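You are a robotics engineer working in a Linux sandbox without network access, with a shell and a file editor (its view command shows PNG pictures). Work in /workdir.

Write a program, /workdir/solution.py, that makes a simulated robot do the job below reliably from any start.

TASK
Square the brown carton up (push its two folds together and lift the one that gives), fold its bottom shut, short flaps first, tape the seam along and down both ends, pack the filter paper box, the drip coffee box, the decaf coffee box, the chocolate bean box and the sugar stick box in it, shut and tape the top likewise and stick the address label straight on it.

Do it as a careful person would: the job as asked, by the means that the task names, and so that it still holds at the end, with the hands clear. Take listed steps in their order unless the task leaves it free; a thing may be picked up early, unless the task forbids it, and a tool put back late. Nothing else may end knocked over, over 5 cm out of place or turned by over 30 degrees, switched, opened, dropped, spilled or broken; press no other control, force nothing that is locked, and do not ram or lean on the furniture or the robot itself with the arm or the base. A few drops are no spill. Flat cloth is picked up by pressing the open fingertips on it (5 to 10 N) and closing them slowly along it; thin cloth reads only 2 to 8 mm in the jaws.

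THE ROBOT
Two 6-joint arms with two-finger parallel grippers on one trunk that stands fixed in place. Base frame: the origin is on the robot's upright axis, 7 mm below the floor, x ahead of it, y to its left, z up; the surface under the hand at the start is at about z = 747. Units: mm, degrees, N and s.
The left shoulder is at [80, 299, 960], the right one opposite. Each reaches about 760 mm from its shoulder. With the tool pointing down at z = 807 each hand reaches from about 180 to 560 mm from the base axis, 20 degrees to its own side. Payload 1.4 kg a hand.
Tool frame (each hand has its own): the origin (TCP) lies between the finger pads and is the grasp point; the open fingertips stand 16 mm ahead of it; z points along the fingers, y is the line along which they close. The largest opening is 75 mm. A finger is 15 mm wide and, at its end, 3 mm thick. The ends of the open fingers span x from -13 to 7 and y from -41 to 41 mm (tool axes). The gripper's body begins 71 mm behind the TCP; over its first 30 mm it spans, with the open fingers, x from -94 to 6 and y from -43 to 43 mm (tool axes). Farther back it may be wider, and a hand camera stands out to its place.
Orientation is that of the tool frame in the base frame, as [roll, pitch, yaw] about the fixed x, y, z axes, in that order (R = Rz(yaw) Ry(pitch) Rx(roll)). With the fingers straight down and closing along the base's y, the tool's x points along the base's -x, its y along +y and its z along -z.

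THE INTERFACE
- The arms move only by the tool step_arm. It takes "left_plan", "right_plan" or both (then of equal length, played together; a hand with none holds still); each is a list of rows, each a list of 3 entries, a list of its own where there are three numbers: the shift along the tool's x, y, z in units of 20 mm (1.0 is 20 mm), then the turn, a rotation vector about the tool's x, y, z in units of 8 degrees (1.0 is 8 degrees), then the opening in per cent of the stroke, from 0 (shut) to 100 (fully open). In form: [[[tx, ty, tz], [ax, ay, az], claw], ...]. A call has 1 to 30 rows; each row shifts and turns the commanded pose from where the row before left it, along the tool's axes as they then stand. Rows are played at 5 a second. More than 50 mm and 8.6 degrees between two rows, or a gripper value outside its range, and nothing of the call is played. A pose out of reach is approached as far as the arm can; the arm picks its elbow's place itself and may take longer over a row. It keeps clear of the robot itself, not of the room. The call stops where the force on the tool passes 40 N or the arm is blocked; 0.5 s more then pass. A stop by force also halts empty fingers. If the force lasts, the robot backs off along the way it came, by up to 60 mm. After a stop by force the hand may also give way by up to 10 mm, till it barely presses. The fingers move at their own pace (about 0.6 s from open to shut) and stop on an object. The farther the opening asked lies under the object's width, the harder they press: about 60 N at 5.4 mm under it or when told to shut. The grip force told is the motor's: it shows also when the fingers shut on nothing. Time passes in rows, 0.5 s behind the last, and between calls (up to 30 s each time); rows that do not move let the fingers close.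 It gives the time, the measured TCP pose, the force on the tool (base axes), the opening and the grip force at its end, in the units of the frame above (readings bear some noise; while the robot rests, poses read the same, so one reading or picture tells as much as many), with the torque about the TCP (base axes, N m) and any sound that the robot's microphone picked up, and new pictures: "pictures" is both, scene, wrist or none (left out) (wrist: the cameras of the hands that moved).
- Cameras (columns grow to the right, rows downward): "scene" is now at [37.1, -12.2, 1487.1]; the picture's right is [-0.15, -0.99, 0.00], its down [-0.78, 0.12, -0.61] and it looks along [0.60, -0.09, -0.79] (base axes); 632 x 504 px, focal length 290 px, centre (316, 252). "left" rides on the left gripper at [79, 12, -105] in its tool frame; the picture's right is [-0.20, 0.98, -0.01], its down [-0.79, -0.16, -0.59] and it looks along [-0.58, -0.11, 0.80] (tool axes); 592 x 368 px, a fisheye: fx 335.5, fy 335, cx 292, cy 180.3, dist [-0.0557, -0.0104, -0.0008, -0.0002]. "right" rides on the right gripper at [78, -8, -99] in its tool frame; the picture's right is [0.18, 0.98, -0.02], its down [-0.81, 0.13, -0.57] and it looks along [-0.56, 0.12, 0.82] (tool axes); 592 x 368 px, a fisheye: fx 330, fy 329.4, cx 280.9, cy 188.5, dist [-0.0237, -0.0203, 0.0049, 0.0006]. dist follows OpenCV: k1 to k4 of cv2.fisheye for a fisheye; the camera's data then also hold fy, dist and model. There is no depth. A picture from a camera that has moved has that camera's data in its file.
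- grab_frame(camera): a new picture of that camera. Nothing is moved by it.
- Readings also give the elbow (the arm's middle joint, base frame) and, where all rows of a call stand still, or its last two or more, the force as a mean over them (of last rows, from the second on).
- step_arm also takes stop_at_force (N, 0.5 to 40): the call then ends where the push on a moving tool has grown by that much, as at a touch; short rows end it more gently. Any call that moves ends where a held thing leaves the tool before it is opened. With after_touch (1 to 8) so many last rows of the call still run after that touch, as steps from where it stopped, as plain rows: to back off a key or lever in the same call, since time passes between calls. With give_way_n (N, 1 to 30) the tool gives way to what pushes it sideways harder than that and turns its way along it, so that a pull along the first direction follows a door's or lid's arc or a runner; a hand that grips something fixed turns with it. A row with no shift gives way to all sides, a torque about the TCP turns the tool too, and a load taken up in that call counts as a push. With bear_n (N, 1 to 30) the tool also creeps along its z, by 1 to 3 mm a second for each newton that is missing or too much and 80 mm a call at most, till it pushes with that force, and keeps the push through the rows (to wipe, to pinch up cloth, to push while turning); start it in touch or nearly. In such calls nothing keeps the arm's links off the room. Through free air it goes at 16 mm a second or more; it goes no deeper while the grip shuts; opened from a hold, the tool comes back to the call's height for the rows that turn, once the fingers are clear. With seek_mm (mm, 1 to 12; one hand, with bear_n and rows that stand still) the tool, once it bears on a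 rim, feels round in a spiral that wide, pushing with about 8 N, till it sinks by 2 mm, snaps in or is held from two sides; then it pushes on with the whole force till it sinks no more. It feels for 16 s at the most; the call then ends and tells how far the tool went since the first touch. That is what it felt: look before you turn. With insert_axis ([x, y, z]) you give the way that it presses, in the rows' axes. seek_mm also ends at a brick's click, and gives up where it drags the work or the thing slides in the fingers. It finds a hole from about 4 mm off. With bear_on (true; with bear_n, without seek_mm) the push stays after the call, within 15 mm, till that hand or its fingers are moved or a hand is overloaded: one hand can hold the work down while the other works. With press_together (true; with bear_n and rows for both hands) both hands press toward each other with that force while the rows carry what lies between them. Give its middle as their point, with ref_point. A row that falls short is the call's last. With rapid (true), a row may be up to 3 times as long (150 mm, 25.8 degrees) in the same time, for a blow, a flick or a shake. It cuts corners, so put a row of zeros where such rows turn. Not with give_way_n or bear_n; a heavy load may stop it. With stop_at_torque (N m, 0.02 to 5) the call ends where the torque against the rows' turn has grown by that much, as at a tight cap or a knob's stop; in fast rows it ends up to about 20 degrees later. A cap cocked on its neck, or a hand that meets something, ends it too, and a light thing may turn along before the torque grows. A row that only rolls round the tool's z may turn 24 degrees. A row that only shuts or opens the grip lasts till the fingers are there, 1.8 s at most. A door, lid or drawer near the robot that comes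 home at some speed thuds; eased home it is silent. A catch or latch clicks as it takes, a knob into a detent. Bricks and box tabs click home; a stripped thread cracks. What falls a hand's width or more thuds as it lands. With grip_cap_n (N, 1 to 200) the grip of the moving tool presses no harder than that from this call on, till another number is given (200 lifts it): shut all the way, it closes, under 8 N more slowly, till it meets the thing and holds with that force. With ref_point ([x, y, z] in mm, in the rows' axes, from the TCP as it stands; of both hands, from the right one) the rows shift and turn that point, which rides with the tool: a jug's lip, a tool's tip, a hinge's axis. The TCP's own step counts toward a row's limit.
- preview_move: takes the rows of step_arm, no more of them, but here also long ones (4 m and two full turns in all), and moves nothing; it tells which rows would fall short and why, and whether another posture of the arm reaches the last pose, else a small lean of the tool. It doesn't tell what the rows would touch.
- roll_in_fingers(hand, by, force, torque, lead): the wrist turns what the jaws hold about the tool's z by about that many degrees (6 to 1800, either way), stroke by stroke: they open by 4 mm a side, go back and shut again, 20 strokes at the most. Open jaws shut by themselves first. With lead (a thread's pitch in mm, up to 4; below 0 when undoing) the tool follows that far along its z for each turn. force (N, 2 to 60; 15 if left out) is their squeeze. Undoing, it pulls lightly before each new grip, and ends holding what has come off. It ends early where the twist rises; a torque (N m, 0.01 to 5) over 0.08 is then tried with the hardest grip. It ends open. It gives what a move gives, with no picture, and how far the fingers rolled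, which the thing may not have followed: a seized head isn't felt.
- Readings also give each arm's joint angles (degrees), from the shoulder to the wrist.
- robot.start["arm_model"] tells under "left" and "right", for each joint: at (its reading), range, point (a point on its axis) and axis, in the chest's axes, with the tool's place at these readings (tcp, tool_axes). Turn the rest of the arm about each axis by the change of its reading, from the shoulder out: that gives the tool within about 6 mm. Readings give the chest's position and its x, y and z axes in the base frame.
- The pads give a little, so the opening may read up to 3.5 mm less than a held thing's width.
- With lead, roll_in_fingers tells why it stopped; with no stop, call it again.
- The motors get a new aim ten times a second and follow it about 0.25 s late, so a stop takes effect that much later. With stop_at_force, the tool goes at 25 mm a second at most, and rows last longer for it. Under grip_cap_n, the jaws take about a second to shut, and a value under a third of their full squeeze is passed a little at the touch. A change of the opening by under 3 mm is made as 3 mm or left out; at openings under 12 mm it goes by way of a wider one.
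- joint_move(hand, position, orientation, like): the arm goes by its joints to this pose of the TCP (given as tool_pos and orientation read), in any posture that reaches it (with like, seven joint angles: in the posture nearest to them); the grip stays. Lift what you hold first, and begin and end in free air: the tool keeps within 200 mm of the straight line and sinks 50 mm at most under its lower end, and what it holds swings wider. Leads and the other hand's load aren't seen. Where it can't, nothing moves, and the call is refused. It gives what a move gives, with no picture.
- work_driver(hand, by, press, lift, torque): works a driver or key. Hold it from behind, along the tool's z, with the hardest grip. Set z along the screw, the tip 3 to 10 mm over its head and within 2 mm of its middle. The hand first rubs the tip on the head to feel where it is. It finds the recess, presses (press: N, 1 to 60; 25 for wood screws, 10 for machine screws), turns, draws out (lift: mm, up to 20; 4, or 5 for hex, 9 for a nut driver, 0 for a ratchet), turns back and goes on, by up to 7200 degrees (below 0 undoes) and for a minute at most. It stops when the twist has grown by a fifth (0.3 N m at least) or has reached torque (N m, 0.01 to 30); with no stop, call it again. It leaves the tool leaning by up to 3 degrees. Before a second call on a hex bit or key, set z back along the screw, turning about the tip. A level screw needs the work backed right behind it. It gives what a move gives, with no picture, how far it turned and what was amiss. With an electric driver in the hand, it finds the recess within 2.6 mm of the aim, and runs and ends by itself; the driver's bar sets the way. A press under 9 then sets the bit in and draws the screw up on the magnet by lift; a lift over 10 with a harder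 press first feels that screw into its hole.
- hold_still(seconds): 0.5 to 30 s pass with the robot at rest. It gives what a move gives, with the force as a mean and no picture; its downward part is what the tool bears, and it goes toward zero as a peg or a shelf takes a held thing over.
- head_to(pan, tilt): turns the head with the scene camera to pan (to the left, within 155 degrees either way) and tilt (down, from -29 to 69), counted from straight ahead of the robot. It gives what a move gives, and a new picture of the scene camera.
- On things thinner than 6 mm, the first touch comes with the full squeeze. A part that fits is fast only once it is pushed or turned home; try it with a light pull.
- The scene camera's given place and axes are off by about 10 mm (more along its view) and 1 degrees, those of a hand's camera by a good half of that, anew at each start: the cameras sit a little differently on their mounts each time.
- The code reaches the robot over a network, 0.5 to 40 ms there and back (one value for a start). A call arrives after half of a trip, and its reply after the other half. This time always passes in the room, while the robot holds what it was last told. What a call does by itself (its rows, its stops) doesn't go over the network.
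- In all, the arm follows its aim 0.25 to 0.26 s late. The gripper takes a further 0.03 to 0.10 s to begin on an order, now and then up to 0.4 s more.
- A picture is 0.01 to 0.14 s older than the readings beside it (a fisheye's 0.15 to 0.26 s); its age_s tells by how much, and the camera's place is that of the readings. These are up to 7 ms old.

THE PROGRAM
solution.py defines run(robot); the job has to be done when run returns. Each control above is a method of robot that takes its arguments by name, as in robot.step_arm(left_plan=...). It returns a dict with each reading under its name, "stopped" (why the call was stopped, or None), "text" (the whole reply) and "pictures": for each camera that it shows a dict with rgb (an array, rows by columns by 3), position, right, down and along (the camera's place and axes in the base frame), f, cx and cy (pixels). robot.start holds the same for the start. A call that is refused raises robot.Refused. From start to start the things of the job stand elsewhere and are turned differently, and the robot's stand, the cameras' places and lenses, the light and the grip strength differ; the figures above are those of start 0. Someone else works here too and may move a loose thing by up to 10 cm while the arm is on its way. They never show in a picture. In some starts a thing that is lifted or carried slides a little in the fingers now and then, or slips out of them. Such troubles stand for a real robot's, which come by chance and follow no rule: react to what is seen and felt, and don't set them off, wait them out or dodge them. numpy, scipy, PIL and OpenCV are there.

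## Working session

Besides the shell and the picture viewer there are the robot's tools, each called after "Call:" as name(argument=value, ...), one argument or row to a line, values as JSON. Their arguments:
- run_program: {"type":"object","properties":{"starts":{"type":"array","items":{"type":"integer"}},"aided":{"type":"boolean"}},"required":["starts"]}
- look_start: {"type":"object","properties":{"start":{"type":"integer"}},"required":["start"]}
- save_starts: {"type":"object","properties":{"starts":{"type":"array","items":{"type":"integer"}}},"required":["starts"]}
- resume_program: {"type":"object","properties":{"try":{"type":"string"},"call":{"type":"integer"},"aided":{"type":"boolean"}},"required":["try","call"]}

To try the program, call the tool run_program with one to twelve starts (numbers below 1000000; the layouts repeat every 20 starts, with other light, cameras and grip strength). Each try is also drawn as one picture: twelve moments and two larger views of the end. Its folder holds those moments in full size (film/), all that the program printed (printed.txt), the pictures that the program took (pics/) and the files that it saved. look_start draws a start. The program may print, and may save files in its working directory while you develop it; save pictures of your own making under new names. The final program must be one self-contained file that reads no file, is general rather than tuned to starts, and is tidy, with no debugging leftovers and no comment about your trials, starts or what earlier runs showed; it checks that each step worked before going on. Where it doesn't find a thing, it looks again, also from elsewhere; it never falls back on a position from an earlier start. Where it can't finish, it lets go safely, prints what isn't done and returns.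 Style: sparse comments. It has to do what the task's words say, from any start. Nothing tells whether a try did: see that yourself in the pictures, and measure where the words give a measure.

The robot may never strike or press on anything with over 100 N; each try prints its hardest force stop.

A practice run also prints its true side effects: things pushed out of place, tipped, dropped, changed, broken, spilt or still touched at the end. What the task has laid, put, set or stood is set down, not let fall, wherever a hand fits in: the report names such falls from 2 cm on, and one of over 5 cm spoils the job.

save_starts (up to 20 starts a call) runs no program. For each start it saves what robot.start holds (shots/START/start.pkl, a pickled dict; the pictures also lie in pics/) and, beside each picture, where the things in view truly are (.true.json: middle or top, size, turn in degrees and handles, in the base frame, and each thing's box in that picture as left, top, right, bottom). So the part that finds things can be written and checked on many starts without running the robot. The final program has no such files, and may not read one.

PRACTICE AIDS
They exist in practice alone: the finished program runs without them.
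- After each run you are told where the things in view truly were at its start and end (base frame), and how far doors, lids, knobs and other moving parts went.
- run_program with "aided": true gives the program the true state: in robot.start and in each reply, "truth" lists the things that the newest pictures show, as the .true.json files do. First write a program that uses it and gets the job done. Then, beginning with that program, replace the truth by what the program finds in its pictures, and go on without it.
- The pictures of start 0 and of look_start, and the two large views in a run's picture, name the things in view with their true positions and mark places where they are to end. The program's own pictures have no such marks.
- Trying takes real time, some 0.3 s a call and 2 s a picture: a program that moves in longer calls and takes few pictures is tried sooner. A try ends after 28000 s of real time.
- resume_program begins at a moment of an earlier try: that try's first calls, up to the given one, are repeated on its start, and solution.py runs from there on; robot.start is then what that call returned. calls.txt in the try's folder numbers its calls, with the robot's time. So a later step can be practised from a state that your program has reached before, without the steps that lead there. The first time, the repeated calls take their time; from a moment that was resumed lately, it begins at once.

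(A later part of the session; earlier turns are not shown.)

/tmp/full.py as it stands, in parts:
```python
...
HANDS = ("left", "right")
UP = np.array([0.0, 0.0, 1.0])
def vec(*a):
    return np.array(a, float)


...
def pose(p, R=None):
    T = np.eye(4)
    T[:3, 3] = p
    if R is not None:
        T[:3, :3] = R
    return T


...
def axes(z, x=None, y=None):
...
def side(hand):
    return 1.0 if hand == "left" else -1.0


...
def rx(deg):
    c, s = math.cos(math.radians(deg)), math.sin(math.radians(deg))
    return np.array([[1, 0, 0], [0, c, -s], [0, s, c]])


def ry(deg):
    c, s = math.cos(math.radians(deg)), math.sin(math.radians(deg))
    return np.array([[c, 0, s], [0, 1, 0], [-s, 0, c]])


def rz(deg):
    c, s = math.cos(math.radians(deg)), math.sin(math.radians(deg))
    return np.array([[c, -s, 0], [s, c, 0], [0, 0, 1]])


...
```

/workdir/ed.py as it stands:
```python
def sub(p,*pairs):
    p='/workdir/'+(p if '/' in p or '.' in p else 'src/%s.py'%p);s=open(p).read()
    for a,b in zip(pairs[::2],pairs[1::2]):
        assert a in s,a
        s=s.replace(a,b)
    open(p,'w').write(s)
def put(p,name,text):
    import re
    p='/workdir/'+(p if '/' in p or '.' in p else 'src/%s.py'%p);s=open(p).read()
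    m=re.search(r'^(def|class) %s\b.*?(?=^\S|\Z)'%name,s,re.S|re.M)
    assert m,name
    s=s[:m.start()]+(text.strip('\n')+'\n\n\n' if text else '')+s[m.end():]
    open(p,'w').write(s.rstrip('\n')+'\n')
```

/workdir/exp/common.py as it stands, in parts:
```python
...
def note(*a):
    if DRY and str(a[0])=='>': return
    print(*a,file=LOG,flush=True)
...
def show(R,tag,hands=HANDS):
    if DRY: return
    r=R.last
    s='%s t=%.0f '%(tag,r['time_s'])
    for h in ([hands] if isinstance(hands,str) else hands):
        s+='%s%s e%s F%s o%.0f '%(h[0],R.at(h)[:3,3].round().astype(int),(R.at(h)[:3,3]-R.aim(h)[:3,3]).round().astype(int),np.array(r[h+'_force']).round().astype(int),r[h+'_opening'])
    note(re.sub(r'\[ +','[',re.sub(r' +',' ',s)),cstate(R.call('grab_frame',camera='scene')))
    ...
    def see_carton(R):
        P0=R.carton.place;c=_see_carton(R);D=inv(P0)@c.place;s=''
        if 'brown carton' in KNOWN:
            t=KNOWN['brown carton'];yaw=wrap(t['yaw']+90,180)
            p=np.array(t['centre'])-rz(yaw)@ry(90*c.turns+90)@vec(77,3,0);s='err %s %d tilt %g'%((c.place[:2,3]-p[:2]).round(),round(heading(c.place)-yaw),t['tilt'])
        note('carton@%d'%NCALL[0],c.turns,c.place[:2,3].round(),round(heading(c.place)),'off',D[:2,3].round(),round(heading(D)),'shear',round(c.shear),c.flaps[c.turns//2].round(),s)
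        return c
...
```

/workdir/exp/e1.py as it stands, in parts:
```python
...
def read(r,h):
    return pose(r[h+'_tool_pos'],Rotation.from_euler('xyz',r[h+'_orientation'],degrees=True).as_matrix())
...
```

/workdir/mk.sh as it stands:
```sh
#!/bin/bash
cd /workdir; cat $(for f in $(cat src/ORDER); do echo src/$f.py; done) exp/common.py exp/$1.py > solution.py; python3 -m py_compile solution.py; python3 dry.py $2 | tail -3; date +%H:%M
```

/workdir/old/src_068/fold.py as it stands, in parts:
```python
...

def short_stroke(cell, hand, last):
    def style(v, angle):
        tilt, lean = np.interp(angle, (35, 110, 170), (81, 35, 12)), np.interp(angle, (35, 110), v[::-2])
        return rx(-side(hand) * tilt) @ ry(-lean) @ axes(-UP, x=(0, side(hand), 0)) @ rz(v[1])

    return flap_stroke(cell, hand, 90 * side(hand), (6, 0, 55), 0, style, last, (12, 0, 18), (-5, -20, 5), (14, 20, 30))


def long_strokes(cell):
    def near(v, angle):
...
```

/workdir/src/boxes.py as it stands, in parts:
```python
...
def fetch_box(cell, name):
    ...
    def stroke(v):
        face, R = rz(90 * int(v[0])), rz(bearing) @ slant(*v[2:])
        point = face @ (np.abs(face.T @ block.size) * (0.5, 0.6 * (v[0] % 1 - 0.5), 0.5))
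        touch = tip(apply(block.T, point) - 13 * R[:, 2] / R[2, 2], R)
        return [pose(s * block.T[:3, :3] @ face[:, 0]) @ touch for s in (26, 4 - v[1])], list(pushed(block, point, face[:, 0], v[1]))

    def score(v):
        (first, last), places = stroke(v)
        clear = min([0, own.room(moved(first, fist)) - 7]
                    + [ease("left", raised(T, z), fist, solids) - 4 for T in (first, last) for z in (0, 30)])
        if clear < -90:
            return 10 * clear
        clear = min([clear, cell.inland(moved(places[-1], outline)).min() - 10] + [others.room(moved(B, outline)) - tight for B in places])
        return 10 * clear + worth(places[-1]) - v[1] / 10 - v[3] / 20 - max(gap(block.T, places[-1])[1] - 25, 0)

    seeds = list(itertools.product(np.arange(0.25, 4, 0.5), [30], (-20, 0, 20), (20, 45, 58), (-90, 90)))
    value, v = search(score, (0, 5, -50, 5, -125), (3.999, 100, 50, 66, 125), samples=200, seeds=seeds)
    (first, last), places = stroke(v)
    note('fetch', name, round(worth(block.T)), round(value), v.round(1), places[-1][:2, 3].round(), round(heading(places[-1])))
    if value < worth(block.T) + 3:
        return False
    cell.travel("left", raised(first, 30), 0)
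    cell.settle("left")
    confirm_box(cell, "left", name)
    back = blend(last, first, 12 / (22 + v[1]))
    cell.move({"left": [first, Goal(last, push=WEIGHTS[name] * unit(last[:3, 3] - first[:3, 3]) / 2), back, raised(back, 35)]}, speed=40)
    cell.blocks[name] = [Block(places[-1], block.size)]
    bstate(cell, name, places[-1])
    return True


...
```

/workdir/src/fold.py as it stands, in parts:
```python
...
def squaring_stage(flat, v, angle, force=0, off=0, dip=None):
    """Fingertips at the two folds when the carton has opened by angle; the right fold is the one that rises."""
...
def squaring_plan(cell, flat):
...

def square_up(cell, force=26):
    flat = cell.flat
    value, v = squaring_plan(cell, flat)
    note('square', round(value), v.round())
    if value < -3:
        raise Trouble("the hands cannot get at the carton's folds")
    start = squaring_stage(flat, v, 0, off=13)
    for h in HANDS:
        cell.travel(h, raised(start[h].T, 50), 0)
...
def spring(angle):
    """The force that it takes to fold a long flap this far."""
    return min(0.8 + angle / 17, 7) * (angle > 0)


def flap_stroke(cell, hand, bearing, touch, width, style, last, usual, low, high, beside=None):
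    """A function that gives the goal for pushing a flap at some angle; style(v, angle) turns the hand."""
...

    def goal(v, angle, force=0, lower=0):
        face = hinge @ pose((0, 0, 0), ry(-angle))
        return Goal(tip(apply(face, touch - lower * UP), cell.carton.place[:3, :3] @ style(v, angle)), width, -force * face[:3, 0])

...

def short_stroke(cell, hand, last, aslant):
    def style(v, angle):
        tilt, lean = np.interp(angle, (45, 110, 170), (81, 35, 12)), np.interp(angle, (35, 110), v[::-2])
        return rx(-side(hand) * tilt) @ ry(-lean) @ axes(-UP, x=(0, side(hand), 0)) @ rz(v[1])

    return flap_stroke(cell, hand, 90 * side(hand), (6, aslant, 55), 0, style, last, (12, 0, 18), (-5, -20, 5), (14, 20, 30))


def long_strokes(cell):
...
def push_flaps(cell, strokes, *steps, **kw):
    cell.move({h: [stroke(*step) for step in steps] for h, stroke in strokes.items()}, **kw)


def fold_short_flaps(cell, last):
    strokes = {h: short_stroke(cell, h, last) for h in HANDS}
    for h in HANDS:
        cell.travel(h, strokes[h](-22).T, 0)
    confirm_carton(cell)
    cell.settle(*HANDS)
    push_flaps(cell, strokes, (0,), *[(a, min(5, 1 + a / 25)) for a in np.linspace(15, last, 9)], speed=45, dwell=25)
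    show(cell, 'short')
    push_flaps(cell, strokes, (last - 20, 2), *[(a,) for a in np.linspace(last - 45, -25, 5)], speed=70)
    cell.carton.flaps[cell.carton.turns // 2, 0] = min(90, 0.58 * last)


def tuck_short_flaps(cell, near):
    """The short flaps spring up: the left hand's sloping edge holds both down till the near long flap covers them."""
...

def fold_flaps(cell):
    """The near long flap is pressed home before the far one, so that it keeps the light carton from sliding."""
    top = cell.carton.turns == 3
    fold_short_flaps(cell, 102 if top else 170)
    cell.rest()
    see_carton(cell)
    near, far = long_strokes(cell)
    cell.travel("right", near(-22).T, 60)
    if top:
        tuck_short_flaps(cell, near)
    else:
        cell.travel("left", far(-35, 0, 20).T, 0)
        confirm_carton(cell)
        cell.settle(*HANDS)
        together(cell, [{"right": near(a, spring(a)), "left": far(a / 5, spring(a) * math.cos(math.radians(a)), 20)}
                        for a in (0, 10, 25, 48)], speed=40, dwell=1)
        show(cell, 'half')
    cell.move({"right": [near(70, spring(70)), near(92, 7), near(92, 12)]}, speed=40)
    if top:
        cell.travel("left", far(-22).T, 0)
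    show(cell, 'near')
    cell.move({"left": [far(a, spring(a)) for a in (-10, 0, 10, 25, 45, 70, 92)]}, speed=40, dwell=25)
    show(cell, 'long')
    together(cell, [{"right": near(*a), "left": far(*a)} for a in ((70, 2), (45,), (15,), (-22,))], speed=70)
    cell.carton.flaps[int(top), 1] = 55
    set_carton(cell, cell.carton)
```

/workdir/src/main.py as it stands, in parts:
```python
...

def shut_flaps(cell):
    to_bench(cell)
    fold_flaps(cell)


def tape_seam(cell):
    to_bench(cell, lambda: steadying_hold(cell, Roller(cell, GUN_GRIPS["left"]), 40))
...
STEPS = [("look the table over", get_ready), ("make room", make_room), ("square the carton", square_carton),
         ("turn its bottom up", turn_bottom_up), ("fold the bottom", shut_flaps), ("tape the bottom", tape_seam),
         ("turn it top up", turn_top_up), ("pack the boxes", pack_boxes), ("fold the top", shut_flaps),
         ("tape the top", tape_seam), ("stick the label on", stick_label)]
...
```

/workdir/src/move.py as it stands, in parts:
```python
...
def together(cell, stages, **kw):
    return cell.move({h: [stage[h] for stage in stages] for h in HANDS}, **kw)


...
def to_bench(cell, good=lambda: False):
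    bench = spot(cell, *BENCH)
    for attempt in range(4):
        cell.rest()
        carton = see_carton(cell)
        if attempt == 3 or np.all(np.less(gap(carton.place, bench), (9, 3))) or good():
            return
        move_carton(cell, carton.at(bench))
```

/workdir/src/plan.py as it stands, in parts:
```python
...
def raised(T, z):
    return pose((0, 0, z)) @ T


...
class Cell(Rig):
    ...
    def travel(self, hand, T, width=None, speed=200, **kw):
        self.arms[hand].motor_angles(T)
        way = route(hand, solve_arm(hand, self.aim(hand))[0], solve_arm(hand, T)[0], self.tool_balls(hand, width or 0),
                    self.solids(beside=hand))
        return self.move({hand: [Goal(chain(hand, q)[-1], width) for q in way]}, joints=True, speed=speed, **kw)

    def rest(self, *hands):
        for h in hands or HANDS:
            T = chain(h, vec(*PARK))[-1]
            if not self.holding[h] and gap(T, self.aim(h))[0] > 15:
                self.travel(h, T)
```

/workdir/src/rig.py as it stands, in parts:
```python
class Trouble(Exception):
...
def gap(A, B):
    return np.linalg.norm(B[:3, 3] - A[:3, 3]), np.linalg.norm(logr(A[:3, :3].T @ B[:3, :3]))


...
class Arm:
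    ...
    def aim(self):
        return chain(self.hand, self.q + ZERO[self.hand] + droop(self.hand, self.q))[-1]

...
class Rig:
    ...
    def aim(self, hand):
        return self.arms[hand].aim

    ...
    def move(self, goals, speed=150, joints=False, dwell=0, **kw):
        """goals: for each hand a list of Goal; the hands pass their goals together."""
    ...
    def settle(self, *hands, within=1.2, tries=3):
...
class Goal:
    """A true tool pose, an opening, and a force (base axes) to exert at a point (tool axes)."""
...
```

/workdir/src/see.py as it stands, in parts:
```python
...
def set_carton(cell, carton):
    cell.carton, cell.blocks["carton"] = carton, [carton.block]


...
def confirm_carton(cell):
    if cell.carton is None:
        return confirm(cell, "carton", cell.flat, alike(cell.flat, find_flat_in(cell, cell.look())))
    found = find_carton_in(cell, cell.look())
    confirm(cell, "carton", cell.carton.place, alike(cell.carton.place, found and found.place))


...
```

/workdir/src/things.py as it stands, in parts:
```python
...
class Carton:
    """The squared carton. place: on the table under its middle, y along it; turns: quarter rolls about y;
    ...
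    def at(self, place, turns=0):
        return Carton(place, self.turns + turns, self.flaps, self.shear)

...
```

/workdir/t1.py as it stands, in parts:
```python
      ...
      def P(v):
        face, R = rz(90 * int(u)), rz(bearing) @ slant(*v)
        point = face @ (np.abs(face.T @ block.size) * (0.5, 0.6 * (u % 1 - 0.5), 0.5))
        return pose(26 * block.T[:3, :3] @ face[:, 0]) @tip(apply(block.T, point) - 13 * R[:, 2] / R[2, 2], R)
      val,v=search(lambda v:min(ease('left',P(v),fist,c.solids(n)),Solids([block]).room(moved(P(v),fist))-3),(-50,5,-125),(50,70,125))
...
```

```bash
cd /workdir && cat > t2.py <<'E'
exec(open('/workdir/ed.py').read())
sub('boxes','- 13 * R[:, 2]','- 12 * R[:, 2]','for s in (26, 4 - v[1])','for s in (24, 4 - v[1])','12 / (22 + v[1])','12 / (20 + v[1])','fist)) - 7]','fist)) - 4]','fist, solids) - 4 for T in (first','fist, solids) - 2 for T in (first','(3.999, 100, 50','(3.999, 60, 50')
put('fold','square_up','''def square_up(cell):
    flat = cell.flat
    value, v = squaring_plan(cell, flat)
    note('square', round(value), v.round())
    if value < -3:
        raise Trouble("the hands cannot get at the carton's folds")
    start = squaring_stage(flat, v, 0, off=13)
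    for h in HANDS:
        cell.travel(h, raised(start[h].T, 50), 0)
    confirm_carton(cell)
    cell.settle(*HANDS)
    cell.move({h: [g.T, Goal(g.T, push=-3 * UP)] for h, g in start.items()}, speed=60, dwell=2)
    floor = {h: cell.at(h)[2, 3] - start[h].T[2, 3] + (h == "right") for h in HANDS}

    def stage(*a, **kw):
        goals = squaring_stage(flat, v, *a, **kw)
        for h in HANDS:
            goals[h].T = raised(goals[h].T, floor[h])
        return goals

    def span_after(*steps):
        together(cell, [stage(*a) for a in steps], speed=35, dwell=2)
        show(cell, 'open')
        return gap(*(cell.at(h) @ pose((0, 0, 16)) for h in HANDS))[0]

    shut = span_after((0, 0), (0, 7), (10, 9), (10, 15))
    for force in (27, 31, 35):
        span_after((10, force))
        d = span_after((15, force - 4), (22, 20), (30, 15)) - shut
        note('  span', d)
        if d < -6:
            break
    else:
        together(cell, [stage(*a) for a in ((10, 9), (0, 7), (0, 0), (0, 0, 13))], speed=35)
        raise Trouble("the carton does not open")
    together(cell, [stage(*a) for a in ((45, 10), (60, 7), (75, 5), (90, 4))], speed=40)
    cell.move({"right": stage(95, 7, dip=72)["right"]}, dwell=2)
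    cell.move({"left": [stage(90, off=3)["left"], raised(stage(90, off=30)["left"].T, 50)]}, speed=60)
    set_carton(cell, Carton(flat @ pose((0, v[0], 0))))
    cell.rest("left")
    cell.move({"right": [stage(*a, dip=75)["right"] for a in ((110, 6), (120, 5), (130, 4.5), (136, 4))]}, speed=40, dwell=50)
    show(cell, 'over', 'right')
    back = [stage(*a, dip=75)["right"] for a in ((125, 2), (110, 1), (100, 0))]
    cell.move({"right": back + [raised(back[-1].T, 35)]}, speed=40)
''')
put('fold','short_stroke','''def short_stroke(cell, hand, last):
    """While the carton is loose, the hands push a little toward its sharp corners, against its spring."""
    def style(v, angle):
        tilt, lean = np.interp(angle, (45, 110, 170), (81, 35, 12)), np.interp(angle, (35, 110), v[:2])
        return rx(-side(hand) * tilt) @ ry(-lean) @ axes(-UP, x=(0, side(hand), 0)) @ rz(v[2])

    touch = (6, 11 * (cell.carton.turns == 1), 55)
    return flap_stroke(cell, hand, 90 * side(hand), touch, 0, style, last, (16, 12, 0), (5, -5, -20), (21, 14, 20))
''')
put('fold','fold_short_flaps','''def fold_short_flaps(cell, last):
    strokes = {h: short_stroke(cell, h, last) for h in HANDS}
    for h in HANDS:
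        cell.travel(h, strokes[h](-22).T, 0)
    confirm_carton(cell)
    cell.settle(*HANDS)
    push_flaps(cell, strokes, (0,), *[(a, min(5, 1 + a / 25)) for a in np.linspace(15, last, 9)], speed=45, dwell=25)
    show(cell, 'short')
    push_flaps(cell, strokes, (last - 20, 2), *[(a,) for a in np.linspace(last - 45, -25, 5)], speed=70)
    cell.carton.flaps[cell.carton.turns // 2, 0] = min(90, 0.58 * last)
    cell.rest()
    return see_carton(cell)
''')
put('fold','fold_flaps','''def press_long_flaps(cell, near, far):
    together(cell, [{"right": near(92, 7), "left": far(92, 7)}], dwell=30)
    show(cell, 'long')
    shut = all(cell.at(h)[2, 3] < cell.aim(h)[2, 3] + 18 and gap(cell.at(h), cell.aim(h))[0] < 30 for h in HANDS)
    together(cell, [{"right": near(*a), "left": far(*a)} for a in ((70, 2), (45,), (15,), (-22,))], speed=70)
    if not shut:
        raise Trouble("the long flaps do not fold")
    cell.carton.flaps[cell.carton.turns // 2, 1] = 55
    set_carton(cell, cell.carton)


def fold_bottom(cell):
    """The right hand backs the light carton while the left folds the far flap, which then pins the carton down."""
    to_bench(cell)
    if cell.carton.flaps[0, 0] < 45:
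        if abs(fold_short_flaps(cell, 45).shear) > 7:
            raise Trouble("the carton has gone askew")
        fold_short_flaps(cell, 170)
        to_bench(cell)
    near, far = long_strokes(cell)
    cell.travel("right", near(0, 0, -22, 85).T, 60)
    cell.travel("left", far(-22).T, 0)
    confirm_carton(cell)
    cell.settle(*HANDS)
    together(cell, [{"left": far(a, spring(a)), "right": near(0, spring(a) * math.cos(math.radians(a)), 0, 85)}
                    for a in (0, 10, 25, 45, 70, 90)], speed=40, dwell=2)
    show(cell, 'far')
    cell.move({"left": far(92, 12), "right": [near(0, 0, -22, 85), near(-22)]}, speed=60)
    cell.move({"right": [near(a, spring(a)) for a in (0, 10, 25, 45, 70)]}, speed=40)
    press_long_flaps(cell, near, far)


def fold_top(cell):
    to_bench(cell)
    fold_short_flaps(cell, 102)
    near, far = long_strokes(cell)
    cell.travel("right", near(-22).T, 60)
    tuck_short_flaps(cell, near)
    cell.move({"right": [near(70, spring(70)), near(92, 7), near(92, 12)]}, speed=40)
    cell.travel("left", far(-22).T, 0)
    show(cell, 'near')
    cell.move({"left": [far(a, spring(a)) for a in (-10, 0, 10, 25, 45, 70)]}, speed=40)
    press_long_flaps(cell, near, far)
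''')
sub('fold','def goal(v, angle, force=0, lower=0):','def goal(v, angle, force=0, deeper=0, lower=0):','touch - lower * UP','touch - vec(deeper, 0, lower)')
sub('move','''np.all(np.less(gap(carton.place, bench), (9, 3))) or good():''','''np.all(np.less((*gap(carton.place, bench), abs(carton.shear)), (9, 3, 9))) or good():''')
sub('main','''def shut_flaps(cell):
    to_bench(cell)
    fold_flaps(cell)


''','','("fold the bottom", shut_flaps)','("fold the bottom", fold_bottom)','("fold the top", shut_flaps)','("fold the top", fold_top)')
E
python3 t2.py; T=1 ./lg 068 1 5 6 | sed -n '9,26p' | cut -c1-330; ./mk.sh full 15; ./lg d 15 1 5| cut -c1-200; grep ^flap /tmp/dry_start15/log.txt
```

```text
steady 48 100 [8.3 -18.2 -14.7 53.4 36.6 6.9]
held t=716 l[463 303 1085] e[0 -4 -3] F[-1 1 -4] o22 r[470 79 924] e[8 -1 -7] F[0 0 16] o40 C[380 142 866] y-91 t90 bbf=91 bw=93 lbf=103 rbf=102 
> -134 -48 2 2 1 d 0.0 0.0 0.0 f 0 p 0 r 0
> -126 -48 8 1 1 d 0.0 0.0 0.0 f 0 p 4.5 r 0
> -126 -48 1 2 2 d 0.0 0.0 0.0 f 8 p 4.5 r 0
> -126 -30 0 2 1 d 0.0 0.0 0.0 f 9 p 4.5 r 0
> -126 -14 0 2 2 d 0.0 0.0 0.0 f 9 p 4.5 r 0
> -126 -48 3 6 7 d 0.0 0.0 0.0 f 9 p 6.5 r 0
> -126 -30 7 -2 -1 d 0.0 0.0 0.0 f 12 p 6.5 r 0
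> -126 -30 14 -3 -1 d 0.0 0.0 0.0 f 19 p 6.5 r 0
TROUBLE the tape gun's roller has lost its way on the carton tape_seam:2292 run_tape:1829 start_tape:1808 lay:1751
 held [-3.9 0.2 -0.6 -2.6 0.6 0.3] 0.9
 held [6.6 -1 -6.5 1.2 -0.7 -2] 0.88
carton@370 1 [452 104] -1 off [-11 -30] 0 shear 0 [90 90] err [3 -2] -1
steady 42 85 [6 -5.2 -55.8 4.3 32.6 -12.8]
 gun hover [-1 0]
 held [0.7 -2.4 -1.4 0.6 -1.4 -1.1] 0.88
 held [1.6 -2.6 2.8 -2.8 0.2 -1.6] 0.94
STEP 11 END call 356
STEP 11 END call 356
dry ok
06:31
STEP 1 make room call 2 t 5 06:30 cpu 1
shift sugar left 24 [-12 14 0 10 -1 0 390 430 100]
shift decaf left 15 [-3 33 -1 -11 -1 0 390 530 0]
left [('choco', np.True_), ('drip ', np.True_)]
fetch chocolate -34 -3 [2 16.2 -3 24.3 118.5] [632 258] -82
shift chocolate left 9 [-8 25 0 12 0 1 330 375 102]
fetch drip -142 -18 [2 56.8 -23 56.3 -101] [689 339] -54
shift drip left 15 [-22 48 0 12 -1 0 600 530 -23]
left []
STEP 2 square the carton call 50 t 133 06:31 cpu 24
left []
square 14 [-53 0 6 0 -34 15 42 0]
 span -10.886275876913487
STEP 3 turn its bottom up call 67 t 182 06:31 cpu 27
STEP 4 fold the bottom call 78 t 216 06:31 cpu 29
 tight 26 run_steps:2490 persist:2359 fold_bottom:1664
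STEP 5 tape the bottom call 103 t 324 06:31 cpu 37
 gun hover [0 0]
steady 49 100 [8.5 -40.6 -30.7 92.4 31.2 163]
84
flap 90.0 19 [20. 12. -4.]
flap -90.0 25 [16. 12.  0.]
flap 90.0 20 [21. 12. -3.]
flap -90.0 25 [16. 12.  0.]
flap 180 25 [64. 60.]
flap 0 23 [-10.  11.  50.  17.]
flap 90.0 19 [21. 12.  0.]
flap -90.0 25 [16. 12.  0.]
flap 180 23 [80. 60.]
flap 0 25 [-8. 15. 50.  0.]
```

```bash
cd /workdir && wc -l src/*.py exp/common.py && cat mk.sh && cat exp/full.py && cat lg
```

```text
   279 src/boxes.py
   192 src/calib.py
    51 src/cam.py
   244 src/fold.py
   147 src/kin.py
   119 src/label.py
   100 src/main.py
    94 src/move.py
   220 src/plan.py
   226 src/rig.py
   401 src/see.py
   199 src/tape.py
   103 src/things.py
   119 exp/common.py
  2494 total
#!/bin/bash
cd /workdir; cat $(for f in $(cat src/ORDER); do echo src/$f.py; done) exp/common.py exp/$1.py > solution.py; python3 -m py_compile solution.py; python3 dry.py $2 | tail -3; date +%H:%M
def run(robot):
    R=Cell(robot);truth(robot.start)
    try: run_steps(R)
    except Exception: note('CRASH',traceback.format_exc()[-900:])
    away(robot)
#!/bin/bash
# lg run start [fromstep] [tostep] ; T=1 shows tape lines
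f=/workdir/runs/$1_start$2/log.txt; [ $1 = d ] && f=/tmp/dry_start$2/log.txt
awk -v a=${3:-1} -v b=${4:-99} '/^STEP/{s=$2} s>=a&&s<=b' $f | { [ -n "$T" ] && cat || grep -v '^>'; } | grep -vE '^(flap |  fist|calib|\{.left)' | sed -E 's/ +/ /g; s/\[ /[/g; s/ \]/]/g; s/\. / /g; s/\.\]/]/g; s/-0([] ])/0\1/g; s/ (coffee|paper|bean|stick) box//g; s/; the commanded pose is now the measured one//; s/<genexpr>:[0-9]+ //; s/ tilt (0|90) *$//' | cut -c1-${W:-150}
```

```bash
cd /workdir && cat src/fold.py src/main.py
```

```text
SQUARED_AT = (410, 90, 8)


def squaring_stage(flat, v, angle, force=0, off=0, dip=None):
    """Fingertips at the two folds when the carton has opened by angle; the right fold is the one that rises."""
    shift = v[0] * np.interp(angle, (30, 90), (0, 1))
    left = vec(v[1], LONG / 2 - 1.5 + shift + off, np.interp(angle, (20, 45), (0, 3)))
    right = vec(v[1], shift - LONG / 2 - off, 1) + rx(-angle) @ vec(0, -150, 0)
    push = force * flat[:3, :3] @ (unit(left - right) if dip is None else rx(-dip)[:, 1])
    leans = (rx(-35) @ ry(-v[2]) @ rz(v[3]),
             rx(np.interp(angle, (20, 90), (-18, v[4]))) @ ry(-np.interp(angle, (30, 135), v[5:7])) @ rz(v[7]))
    return {h: Goal(flat @ tip(p, R @ DOWN), 0, f) for h, p, R, f in zip(HANDS, (left, right), leans, (-push * (1, 1, 0), push))}


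def squaring_plan(cell, flat):
    solids, fist, others = cell.solids("carton", "table"), hand_balls(0), cell.solids("carton", "table", "trunk")
    usual = vec(np.clip(SQUARED_AT[1] - flat[1, 3], -130, 0), 0, 10, 0, -35, 15, 25, 0)

    def score(v):
        stages = [squaring_stage(flat, v, 0, off=13)] + [squaring_stage(flat, v, a) for a in (45, 90, 136)]
        poses = [(h, s[h].T) for s in stages[:3] for h in HANDS] + [("right", stages[3]["right"].T)]
        poses += [(h, raised(stages[0][h].T, 50)) for h in HANDS]
        value = min([15, cell.apart(stages[2])] + [ease(h, T, fist, solids) for h, T in poses])
        value = min(value, others.room(Carton(flat @ pose((0, v[0], 0))).block.balls(60)) - 20)
        return value - np.dot(np.abs(v - usual), (0.01, 0.08, 0.04, 0.02, 0.06, 0.04, 0.04, 0.04))

    return search(score, (-200, -25, -5, -30, -35, -5, 5, -30), (40, 25, 35, 30, -15, 35, 50, 30), 14.9, 40, [usual])


def squaring_spot(cell):
    """A place for the flat carton with room for a hand between it and the tape gun."""
    places = (spot(cell, *SQUARED_AT) @ pose((0, y, 0)) for y in range(20, 200, 10))
    return best_of(places, lambda flat: Solids(cell.blocks["gun"]).room(flat_block(flat).balls(20)), 55)


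def dragging_touch(cell, hand, places):
    balls, solids = hand_balls(40)[8:], cell.solids("carton")
    usual = vec(0, 110 * side(hand) - 75, -20 * side(hand), 10)

    def touch(v):
        return tip((*v[:2], 11), slant(v[2], v[3], v[2])) @ pose((-7, 0, 0))

    def score(v):
        poses = [raised(P @ touch(v), z) for P in places for z in (0, 30)]
        return min([20, cell.inland(poses[0][:3, 3]) - 10] + [ease(hand, T, balls, solids) for T in poses]) - np.abs(v - usual).sum() / 30

    return touch(search(score, usual - (110, 40, 40, 5), usual + (110, 60, 40, 35), 19, 60, [usual])[1])


def drag_flat(cell, goal, force=8):
    start = cell.flat
    touches = {h: dragging_touch(cell, h, (start, goal)) for h in HANDS}

    def stage(share, z=0, press=0, pull=0):
        return {h: Goal(raised(blend(start, goal, share) @ H, z), 40, pull * unit((goal @ H - start @ H)[:3, 3]) - press * UP)
                for h, H in touches.items()}

    for h in HANDS:
        cell.travel(h, stage(0, 30)[h].T, 40)
    confirm_carton(cell)
    together(cell, [stage(0), stage(0, 0, force)] + [stage(s, 0, force, 0.4 * force) for s in (0, 0.25, 0.5, 0.75, 1)], speed=45, dwell=2)
    show(cell, 'dragged')
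    together(cell, [stage(1, 0, force), stage(1), stage(1, 30)], speed=60)
    cell.flat, cell.blocks["carton"] = goal, [flat_block(goal)]


def square_up(cell):
    flat = cell.flat
    value, v = squaring_plan(cell, flat)
    note('square', round(value), v.round())
    if value < -3:
        raise Trouble("the hands cannot get at the carton's folds")
    start = squaring_stage(flat, v, 0, off=13)
    for h in HANDS:
        cell.travel(h, raised(start[h].T, 50), 0)
    confirm_carton(cell)
    cell.settle(*HANDS)
    cell.move({h: [g.T, Goal(g.T, push=-3 * UP)] for h, g in start.items()}, speed=60, dwell=2)
    floor = {h: cell.at(h)[2, 3] - start[h].T[2, 3] + (h == "right") for h in HANDS}

    def stage(*a, **kw):
        goals = squaring_stage(flat, v, *a, **kw)
        for h in HANDS:
            goals[h].T = raised(goals[h].T, floor[h])
        return goals

    def span_after(*steps):
        together(cell, [stage(*a) for a in steps], speed=35, dwell=2)
        show(cell, 'open')
        return gap(*(cell.at(h) @ pose((0, 0, 16)) for h in HANDS))[0]

    shut = span_after((0, 0), (0, 7), (10, 9), (10, 15))
    for force in (27, 31, 35):
        span_after((10, force))
        d = span_after((15, force - 4), (22, 20), (30, 15)) - shut
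        note('  span', d)
        if d < -6:
            break
    else:
        together(cell, [stage(*a) for a in ((10, 9), (0, 7), (0, 0), (0, 0, 13))], speed=35)
        raise Trouble("the carton does not open")
    together(cell, [stage(*a) for a in ((45, 10), (60, 7), (75, 5), (90, 4))], speed=40)
    cell.move({"right": stage(95, 7, dip=72)["right"]}, dwell=2)
    cell.move({"left": [stage(90, off=3)["left"], raised(stage(90, off=30)["left"].T, 50)]}, speed=60)
    set_carton(cell, Carton(flat @ pose((0, v[0], 0))))
    cell.rest("left")
    cell.move({"right": [stage(*a, dip=75)["right"] for a in ((110, 6), (120, 5), (130, 4.5), (136, 4))]}, speed=40, dwell=50)
    show(cell, 'over', 'right')
    back = [stage(*a, dip=75)["right"] for a in ((125, 2), (110, 1), (100, 0))]
    cell.move({"right": back + [raised(back[-1].T, 35)]}, speed=40)


def spring(angle):
    """The force that it takes to fold a long flap this far."""
    return min(0.8 + angle / 17, 7) * (angle > 0)


def flap_stroke(cell, hand, bearing, touch, width, style, last, usual, low, high, beside=None):
    """A function that gives the goal for pushing a flap at some angle; style(v, angle) turns the hand."""
    hinge, solids, balls = cell.carton.hinge(bearing), cell.solids("carton"), hand_balls(width)

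    def goal(v, angle, force=0, deeper=0, lower=0):
        face = hinge @ pose((0, 0, 0), ry(-angle))
        return Goal(tip(apply(face, touch - vec(deeper, 0, lower)), cell.carton.place[:3, :3] @ style(v, angle)), width, -force * face[:3, 0])

    def score(v):
        room = [ease(hand, goal(v, a).T, balls, solids) for a in np.linspace(-25, last, 5)]
        room += [cell.apart({hand: goal(v, a, spring(a)), other(hand): beside}) + 10 for a in (50, 70, 92) if beside]
        return min(25, *room) - np.abs(v - usual).sum() / 10

    value, v = search(score, low, high, 24.9, 20, [usual])
    note('flap', bearing, round(value), v.round())
    if value < 0:
        raise Trouble("the %s hand cannot get at the carton's flap" % hand)
    return lambda *a: goal(v, *a)


def short_stroke(cell, hand, last):
    """While the carton is loose, the hands push a little toward its sharp corners, against its spring."""
    def style(v, angle):
        tilt, lean = np.interp(angle, (45, 110, 170), (81, 35, 12)), np.interp(angle, (35, 110), v[:2])
        return rx(-side(hand) * tilt) @ ry(-lean) @ axes(-UP, x=(0, side(hand), 0)) @ rz(v[2])

    touch = (6, 11 * (cell.carton.turns == 1), 55)
    return flap_stroke(cell, hand, 90 * side(hand), touch, 0, style, last, (16, 12, 0), (5, -5, -20), (21, 14, 20))


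def long_strokes(cell):
    def near(v, angle):
        return ry(angle) @ rx(np.interp(angle, (0, 45), (9, 0))) @ ry(-angle - np.interp(angle, (50, 90), v)) @ DOWN

    def far(v, angle):
        return ry(np.interp(angle, (0, 90), v[:2])) @ axes(rx(-v[2]) @ -UP, x=(0, 1, 0)) @ rz(v[3])

    tilt = 75 if cell.carton.turns == 3 else 64
    right = flap_stroke(cell, "right", 180, (3, 20, 58), 60, near, 92, (tilt, 60), (55, 40), (80, 70))
    return right, flap_stroke(cell, "left", 0, (5, -5, 58), 0, far, 92, (-8, 15, 50, 0), (-10, -5, 30, -30), (5, 20, 60, 30), right(92, 12))


def push_flaps(cell, strokes, *steps, **kw):
    cell.move({h: [stroke(*step) for step in steps] for h, stroke in strokes.items()}, **kw)


def fold_short_flaps(cell, last):
    strokes = {h: short_stroke(cell, h, last) for h in HANDS}
    for h in HANDS:
        cell.travel(h, strokes[h](-22).T, 0)
    confirm_carton(cell)
    cell.settle(*HANDS)
    push_flaps(cell, strokes, (0,), *[(a, min(5, 1 + a / 25)) for a in np.linspace(15, last, 9)], speed=45, dwell=25)
    show(cell, 'short')
    push_flaps(cell, strokes, (last - 20, 2), *[(a,) for a in np.linspace(last - 45, -25, 5)], speed=70)
    cell.carton.flaps[cell.carton.turns // 2, 0] = min(90, 0.58 * last)
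    cell.rest()
    return see_carton(cell)


def tuck_short_flaps(cell, near):
    """The short flaps spring up: the left hand's sloping edge holds both down till the near long flap covers them."""
    rim, solids, fist = cell.carton.rim, cell.solids("carton"), hand_balls(0)

    def sole(v, z):
        return rim @ pose((26, 0, z), rz(v[0]) @ ry(-v[1])) @ tip((0, -58, 0), axes(rx(-38.3) @ -UP, x=(0, -1, 0)))

    value, v = search(lambda v: min([20] + [ease("left", sole(v, z), fist, solids) for z in (0, 95)]) - np.abs(v).sum() / 4,
                      (-12, -5), (12, 8), 19.9, 20, [(0, 0)])
    note('sole', round(value), v)
    cell.travel("left", sole(v, 95), 0)
    confirm_carton(cell)
    cell.settle(*HANDS)
    cell.move({"left": [sole(v, 45), Goal(sole(v, 20), push=-3 * UP), Goal(sole(v, 0), push=-6 * UP)]}, speed=40, dwell=2)
    show(cell, 'sole')
    for angle in (0, 10, 25, 48):
        together(cell, [{"left": Goal(sole(v, 0), push=-6 * UP - 0.5 * spring(angle) * rim[:3, 0]), "right": near(angle, spring(angle))}], speed=40, dwell=1)
        show(cell, 'near%d' % angle)
    cell.go("left", sole(v, 95), speed=60)
    show(cell, 'out')


def press_long_flaps(cell, near, far):
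    together(cell, [{"right": near(92, 7), "left": far(92, 7)}], dwell=30)
    show(cell, 'long')
    shut = all(cell.at(h)[2, 3] < cell.aim(h)[2, 3] + 18 and gap(cell.at(h), cell.aim(h))[0] < 30 for h in HANDS)
    together(cell, [{"right": near(*a), "left": far(*a)} for a in ((70, 2), (45,), (15,), (-22,))], speed=70)
    if not shut:
        raise Trouble("the long flaps do not fold")
    cell.carton.flaps[cell.carton.turns // 2, 1] = 55
    set_carton(cell, cell.carton)


def fold_bottom(cell):
    """The right hand backs the light carton while the left folds the far flap, which then pins the carton down."""
    to_bench(cell)
    if cell.carton.flaps[0, 0] < 45:
        if abs(fold_short_flaps(cell, 45).shear) > 7:
            raise Trouble("the carton has gone askew")
        fold_short_flaps(cell, 170)
        to_bench(cell)
    near, far = long_strokes(cell)
    cell.travel("right", near(0, 0, -22, 85).T, 60)
    cell.travel("left", far(-22).T, 0)
    confirm_carton(cell)
    cell.settle(*HANDS)
    together(cell, [{"left": far(a, spring(a)), "right": near(0, spring(a) * math.cos(math.radians(a)), 0, 85)}
                    for a in (0, 10, 25, 45, 70, 90)], speed=40, dwell=2)
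    show(cell, 'far')
    cell.move({"left": far(92, 12), "right": [near(0, 0, -22, 85), near(-22)]}, speed=60)
    cell.move({"right": [near(a, spring(a)) for a in (0, 10, 25, 45, 70)]}, speed=40)
    press_long_flaps(cell, near, far)


def fold_top(cell):
    to_bench(cell)
    fold_short_flaps(cell, 102)
    near, far = long_strokes(cell)
    cell.travel("right", near(-22).T, 60)
    tuck_short_flaps(cell, near)
    cell.move({"right": [near(70, spring(70)), near(92, 7), near(92, 12)]}, speed=40)
    cell.travel("left", far(-22).T, 0)
    show(cell, 'near')
    cell.move({"left": [far(a, spring(a)) for a in (-10, 0, 10, 25, 45, 70)]}, speed=40)
    press_long_flaps(cell, near, far)


def working_zone(cell):
    return [Block(spot(cell, 475, 90), (650, 480, 200))]


def make_room(cell):
    find_things(cell)
    goal = squaring_spot(cell)
    for _ in range(4):
        swept = [flat_block(blend(cell.flat, goal, s)) for s in (0.25, 0.5, 0.75, 1)]
        swept = [Block(b.T, b.size + (45, 45, 200)) for b in swept] + [Block(goal @ pose((0, 140, 0)), (160, 120, 200))]
        if np.all(np.less(gap(cell.flat, goal), (16, 4))):
            break
        clear_boxes(cell, working_zone(cell) + swept, swept)
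        drag_flat(cell, goal)
        cell.rest()
        see_flat(cell)
    clear_boxes(cell, working_zone(cell) + swept)


def square_carton(cell):
    make_room(cell)
    square_up(cell)


def turn_bottom_up(cell):
    roll_carton(cell, 1)


def turn_top_up(cell):
    roll_carton(cell, 3)
    clear_boxes(cell, working_zone(cell))


def pack_boxes(cell):
    for name in BOXES:
        if name not in cell.packed:
            to_bench(cell, lambda: cell.packed and packing_plan(cell, cell.carton, name)[0] > 6)
            pack_box(cell, name)


def tape_seam(cell):
    to_bench(cell, lambda: steadying_hold(cell, Roller(cell, GUN_GRIPS["left"]), 40))
    pick_gun(cell)
    pass_gun(cell, "right", "left")
    run_tape(cell)


def free_hands(cell):
    """Puts back whatever the hands hold, and parks them."""
    for hand, name in cell.holding.items():
        if name != "label" and cell.opening(hand) < 8:
            cell.hold(hand)
            if cell.arms[hand].width < 8:
                cell.go(hand, cell.aim(hand), 20, dwell=3)
    if cell.holding["left"] == "gun":
        cell.rest("right")
        pass_gun(cell, "left", "right")
    if cell.holding["right"] == "gun":
        cell.rest("left")
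        return_gun(cell)
    for hand, name in cell.holding.items():
        if name in BOXES:
            cell.travel(hand, raised(cell.taken_at, 50), speed=150)
            cell.go(hand, cell.taken_at, speed=40, dwell=1)
            let_go(cell, hand, cell.opening(hand) + 18)
    cell.rest()


STEPS = [("look the table over", get_ready), ("make room", make_room), ("square the carton", square_carton),
         ("turn its bottom up", turn_bottom_up), ("fold the bottom", fold_bottom), ("tape the bottom", tape_seam),
         ("turn it top up", turn_top_up), ("pack the boxes", pack_boxes), ("fold the top", fold_top),
         ("tape the top", tape_seam), ("stick the label on", stick_label)]


def persist(cell, step, tries=7):
    done = False
    for attempt in range(tries + 1):
        try:
            if attempt:
                free_hands(cell)
            if not done and attempt < tries:
                step(cell)
                done = True
                free_hands(cell)
            return done
        except Trouble as trouble:
            print("Trouble: %s." % trouble)
            note('TROUBLE', trouble, where())
    return False


def run(robot):
    cell = Cell(robot)
    for i, (_, step) in enumerate(STEPS):
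        if not persist(cell, step):
            print("Not done: %s." % ", ".join(name for name, _ in STEPS[i:]))
            return
    print("The carton is packed, taped and labelled.")
```

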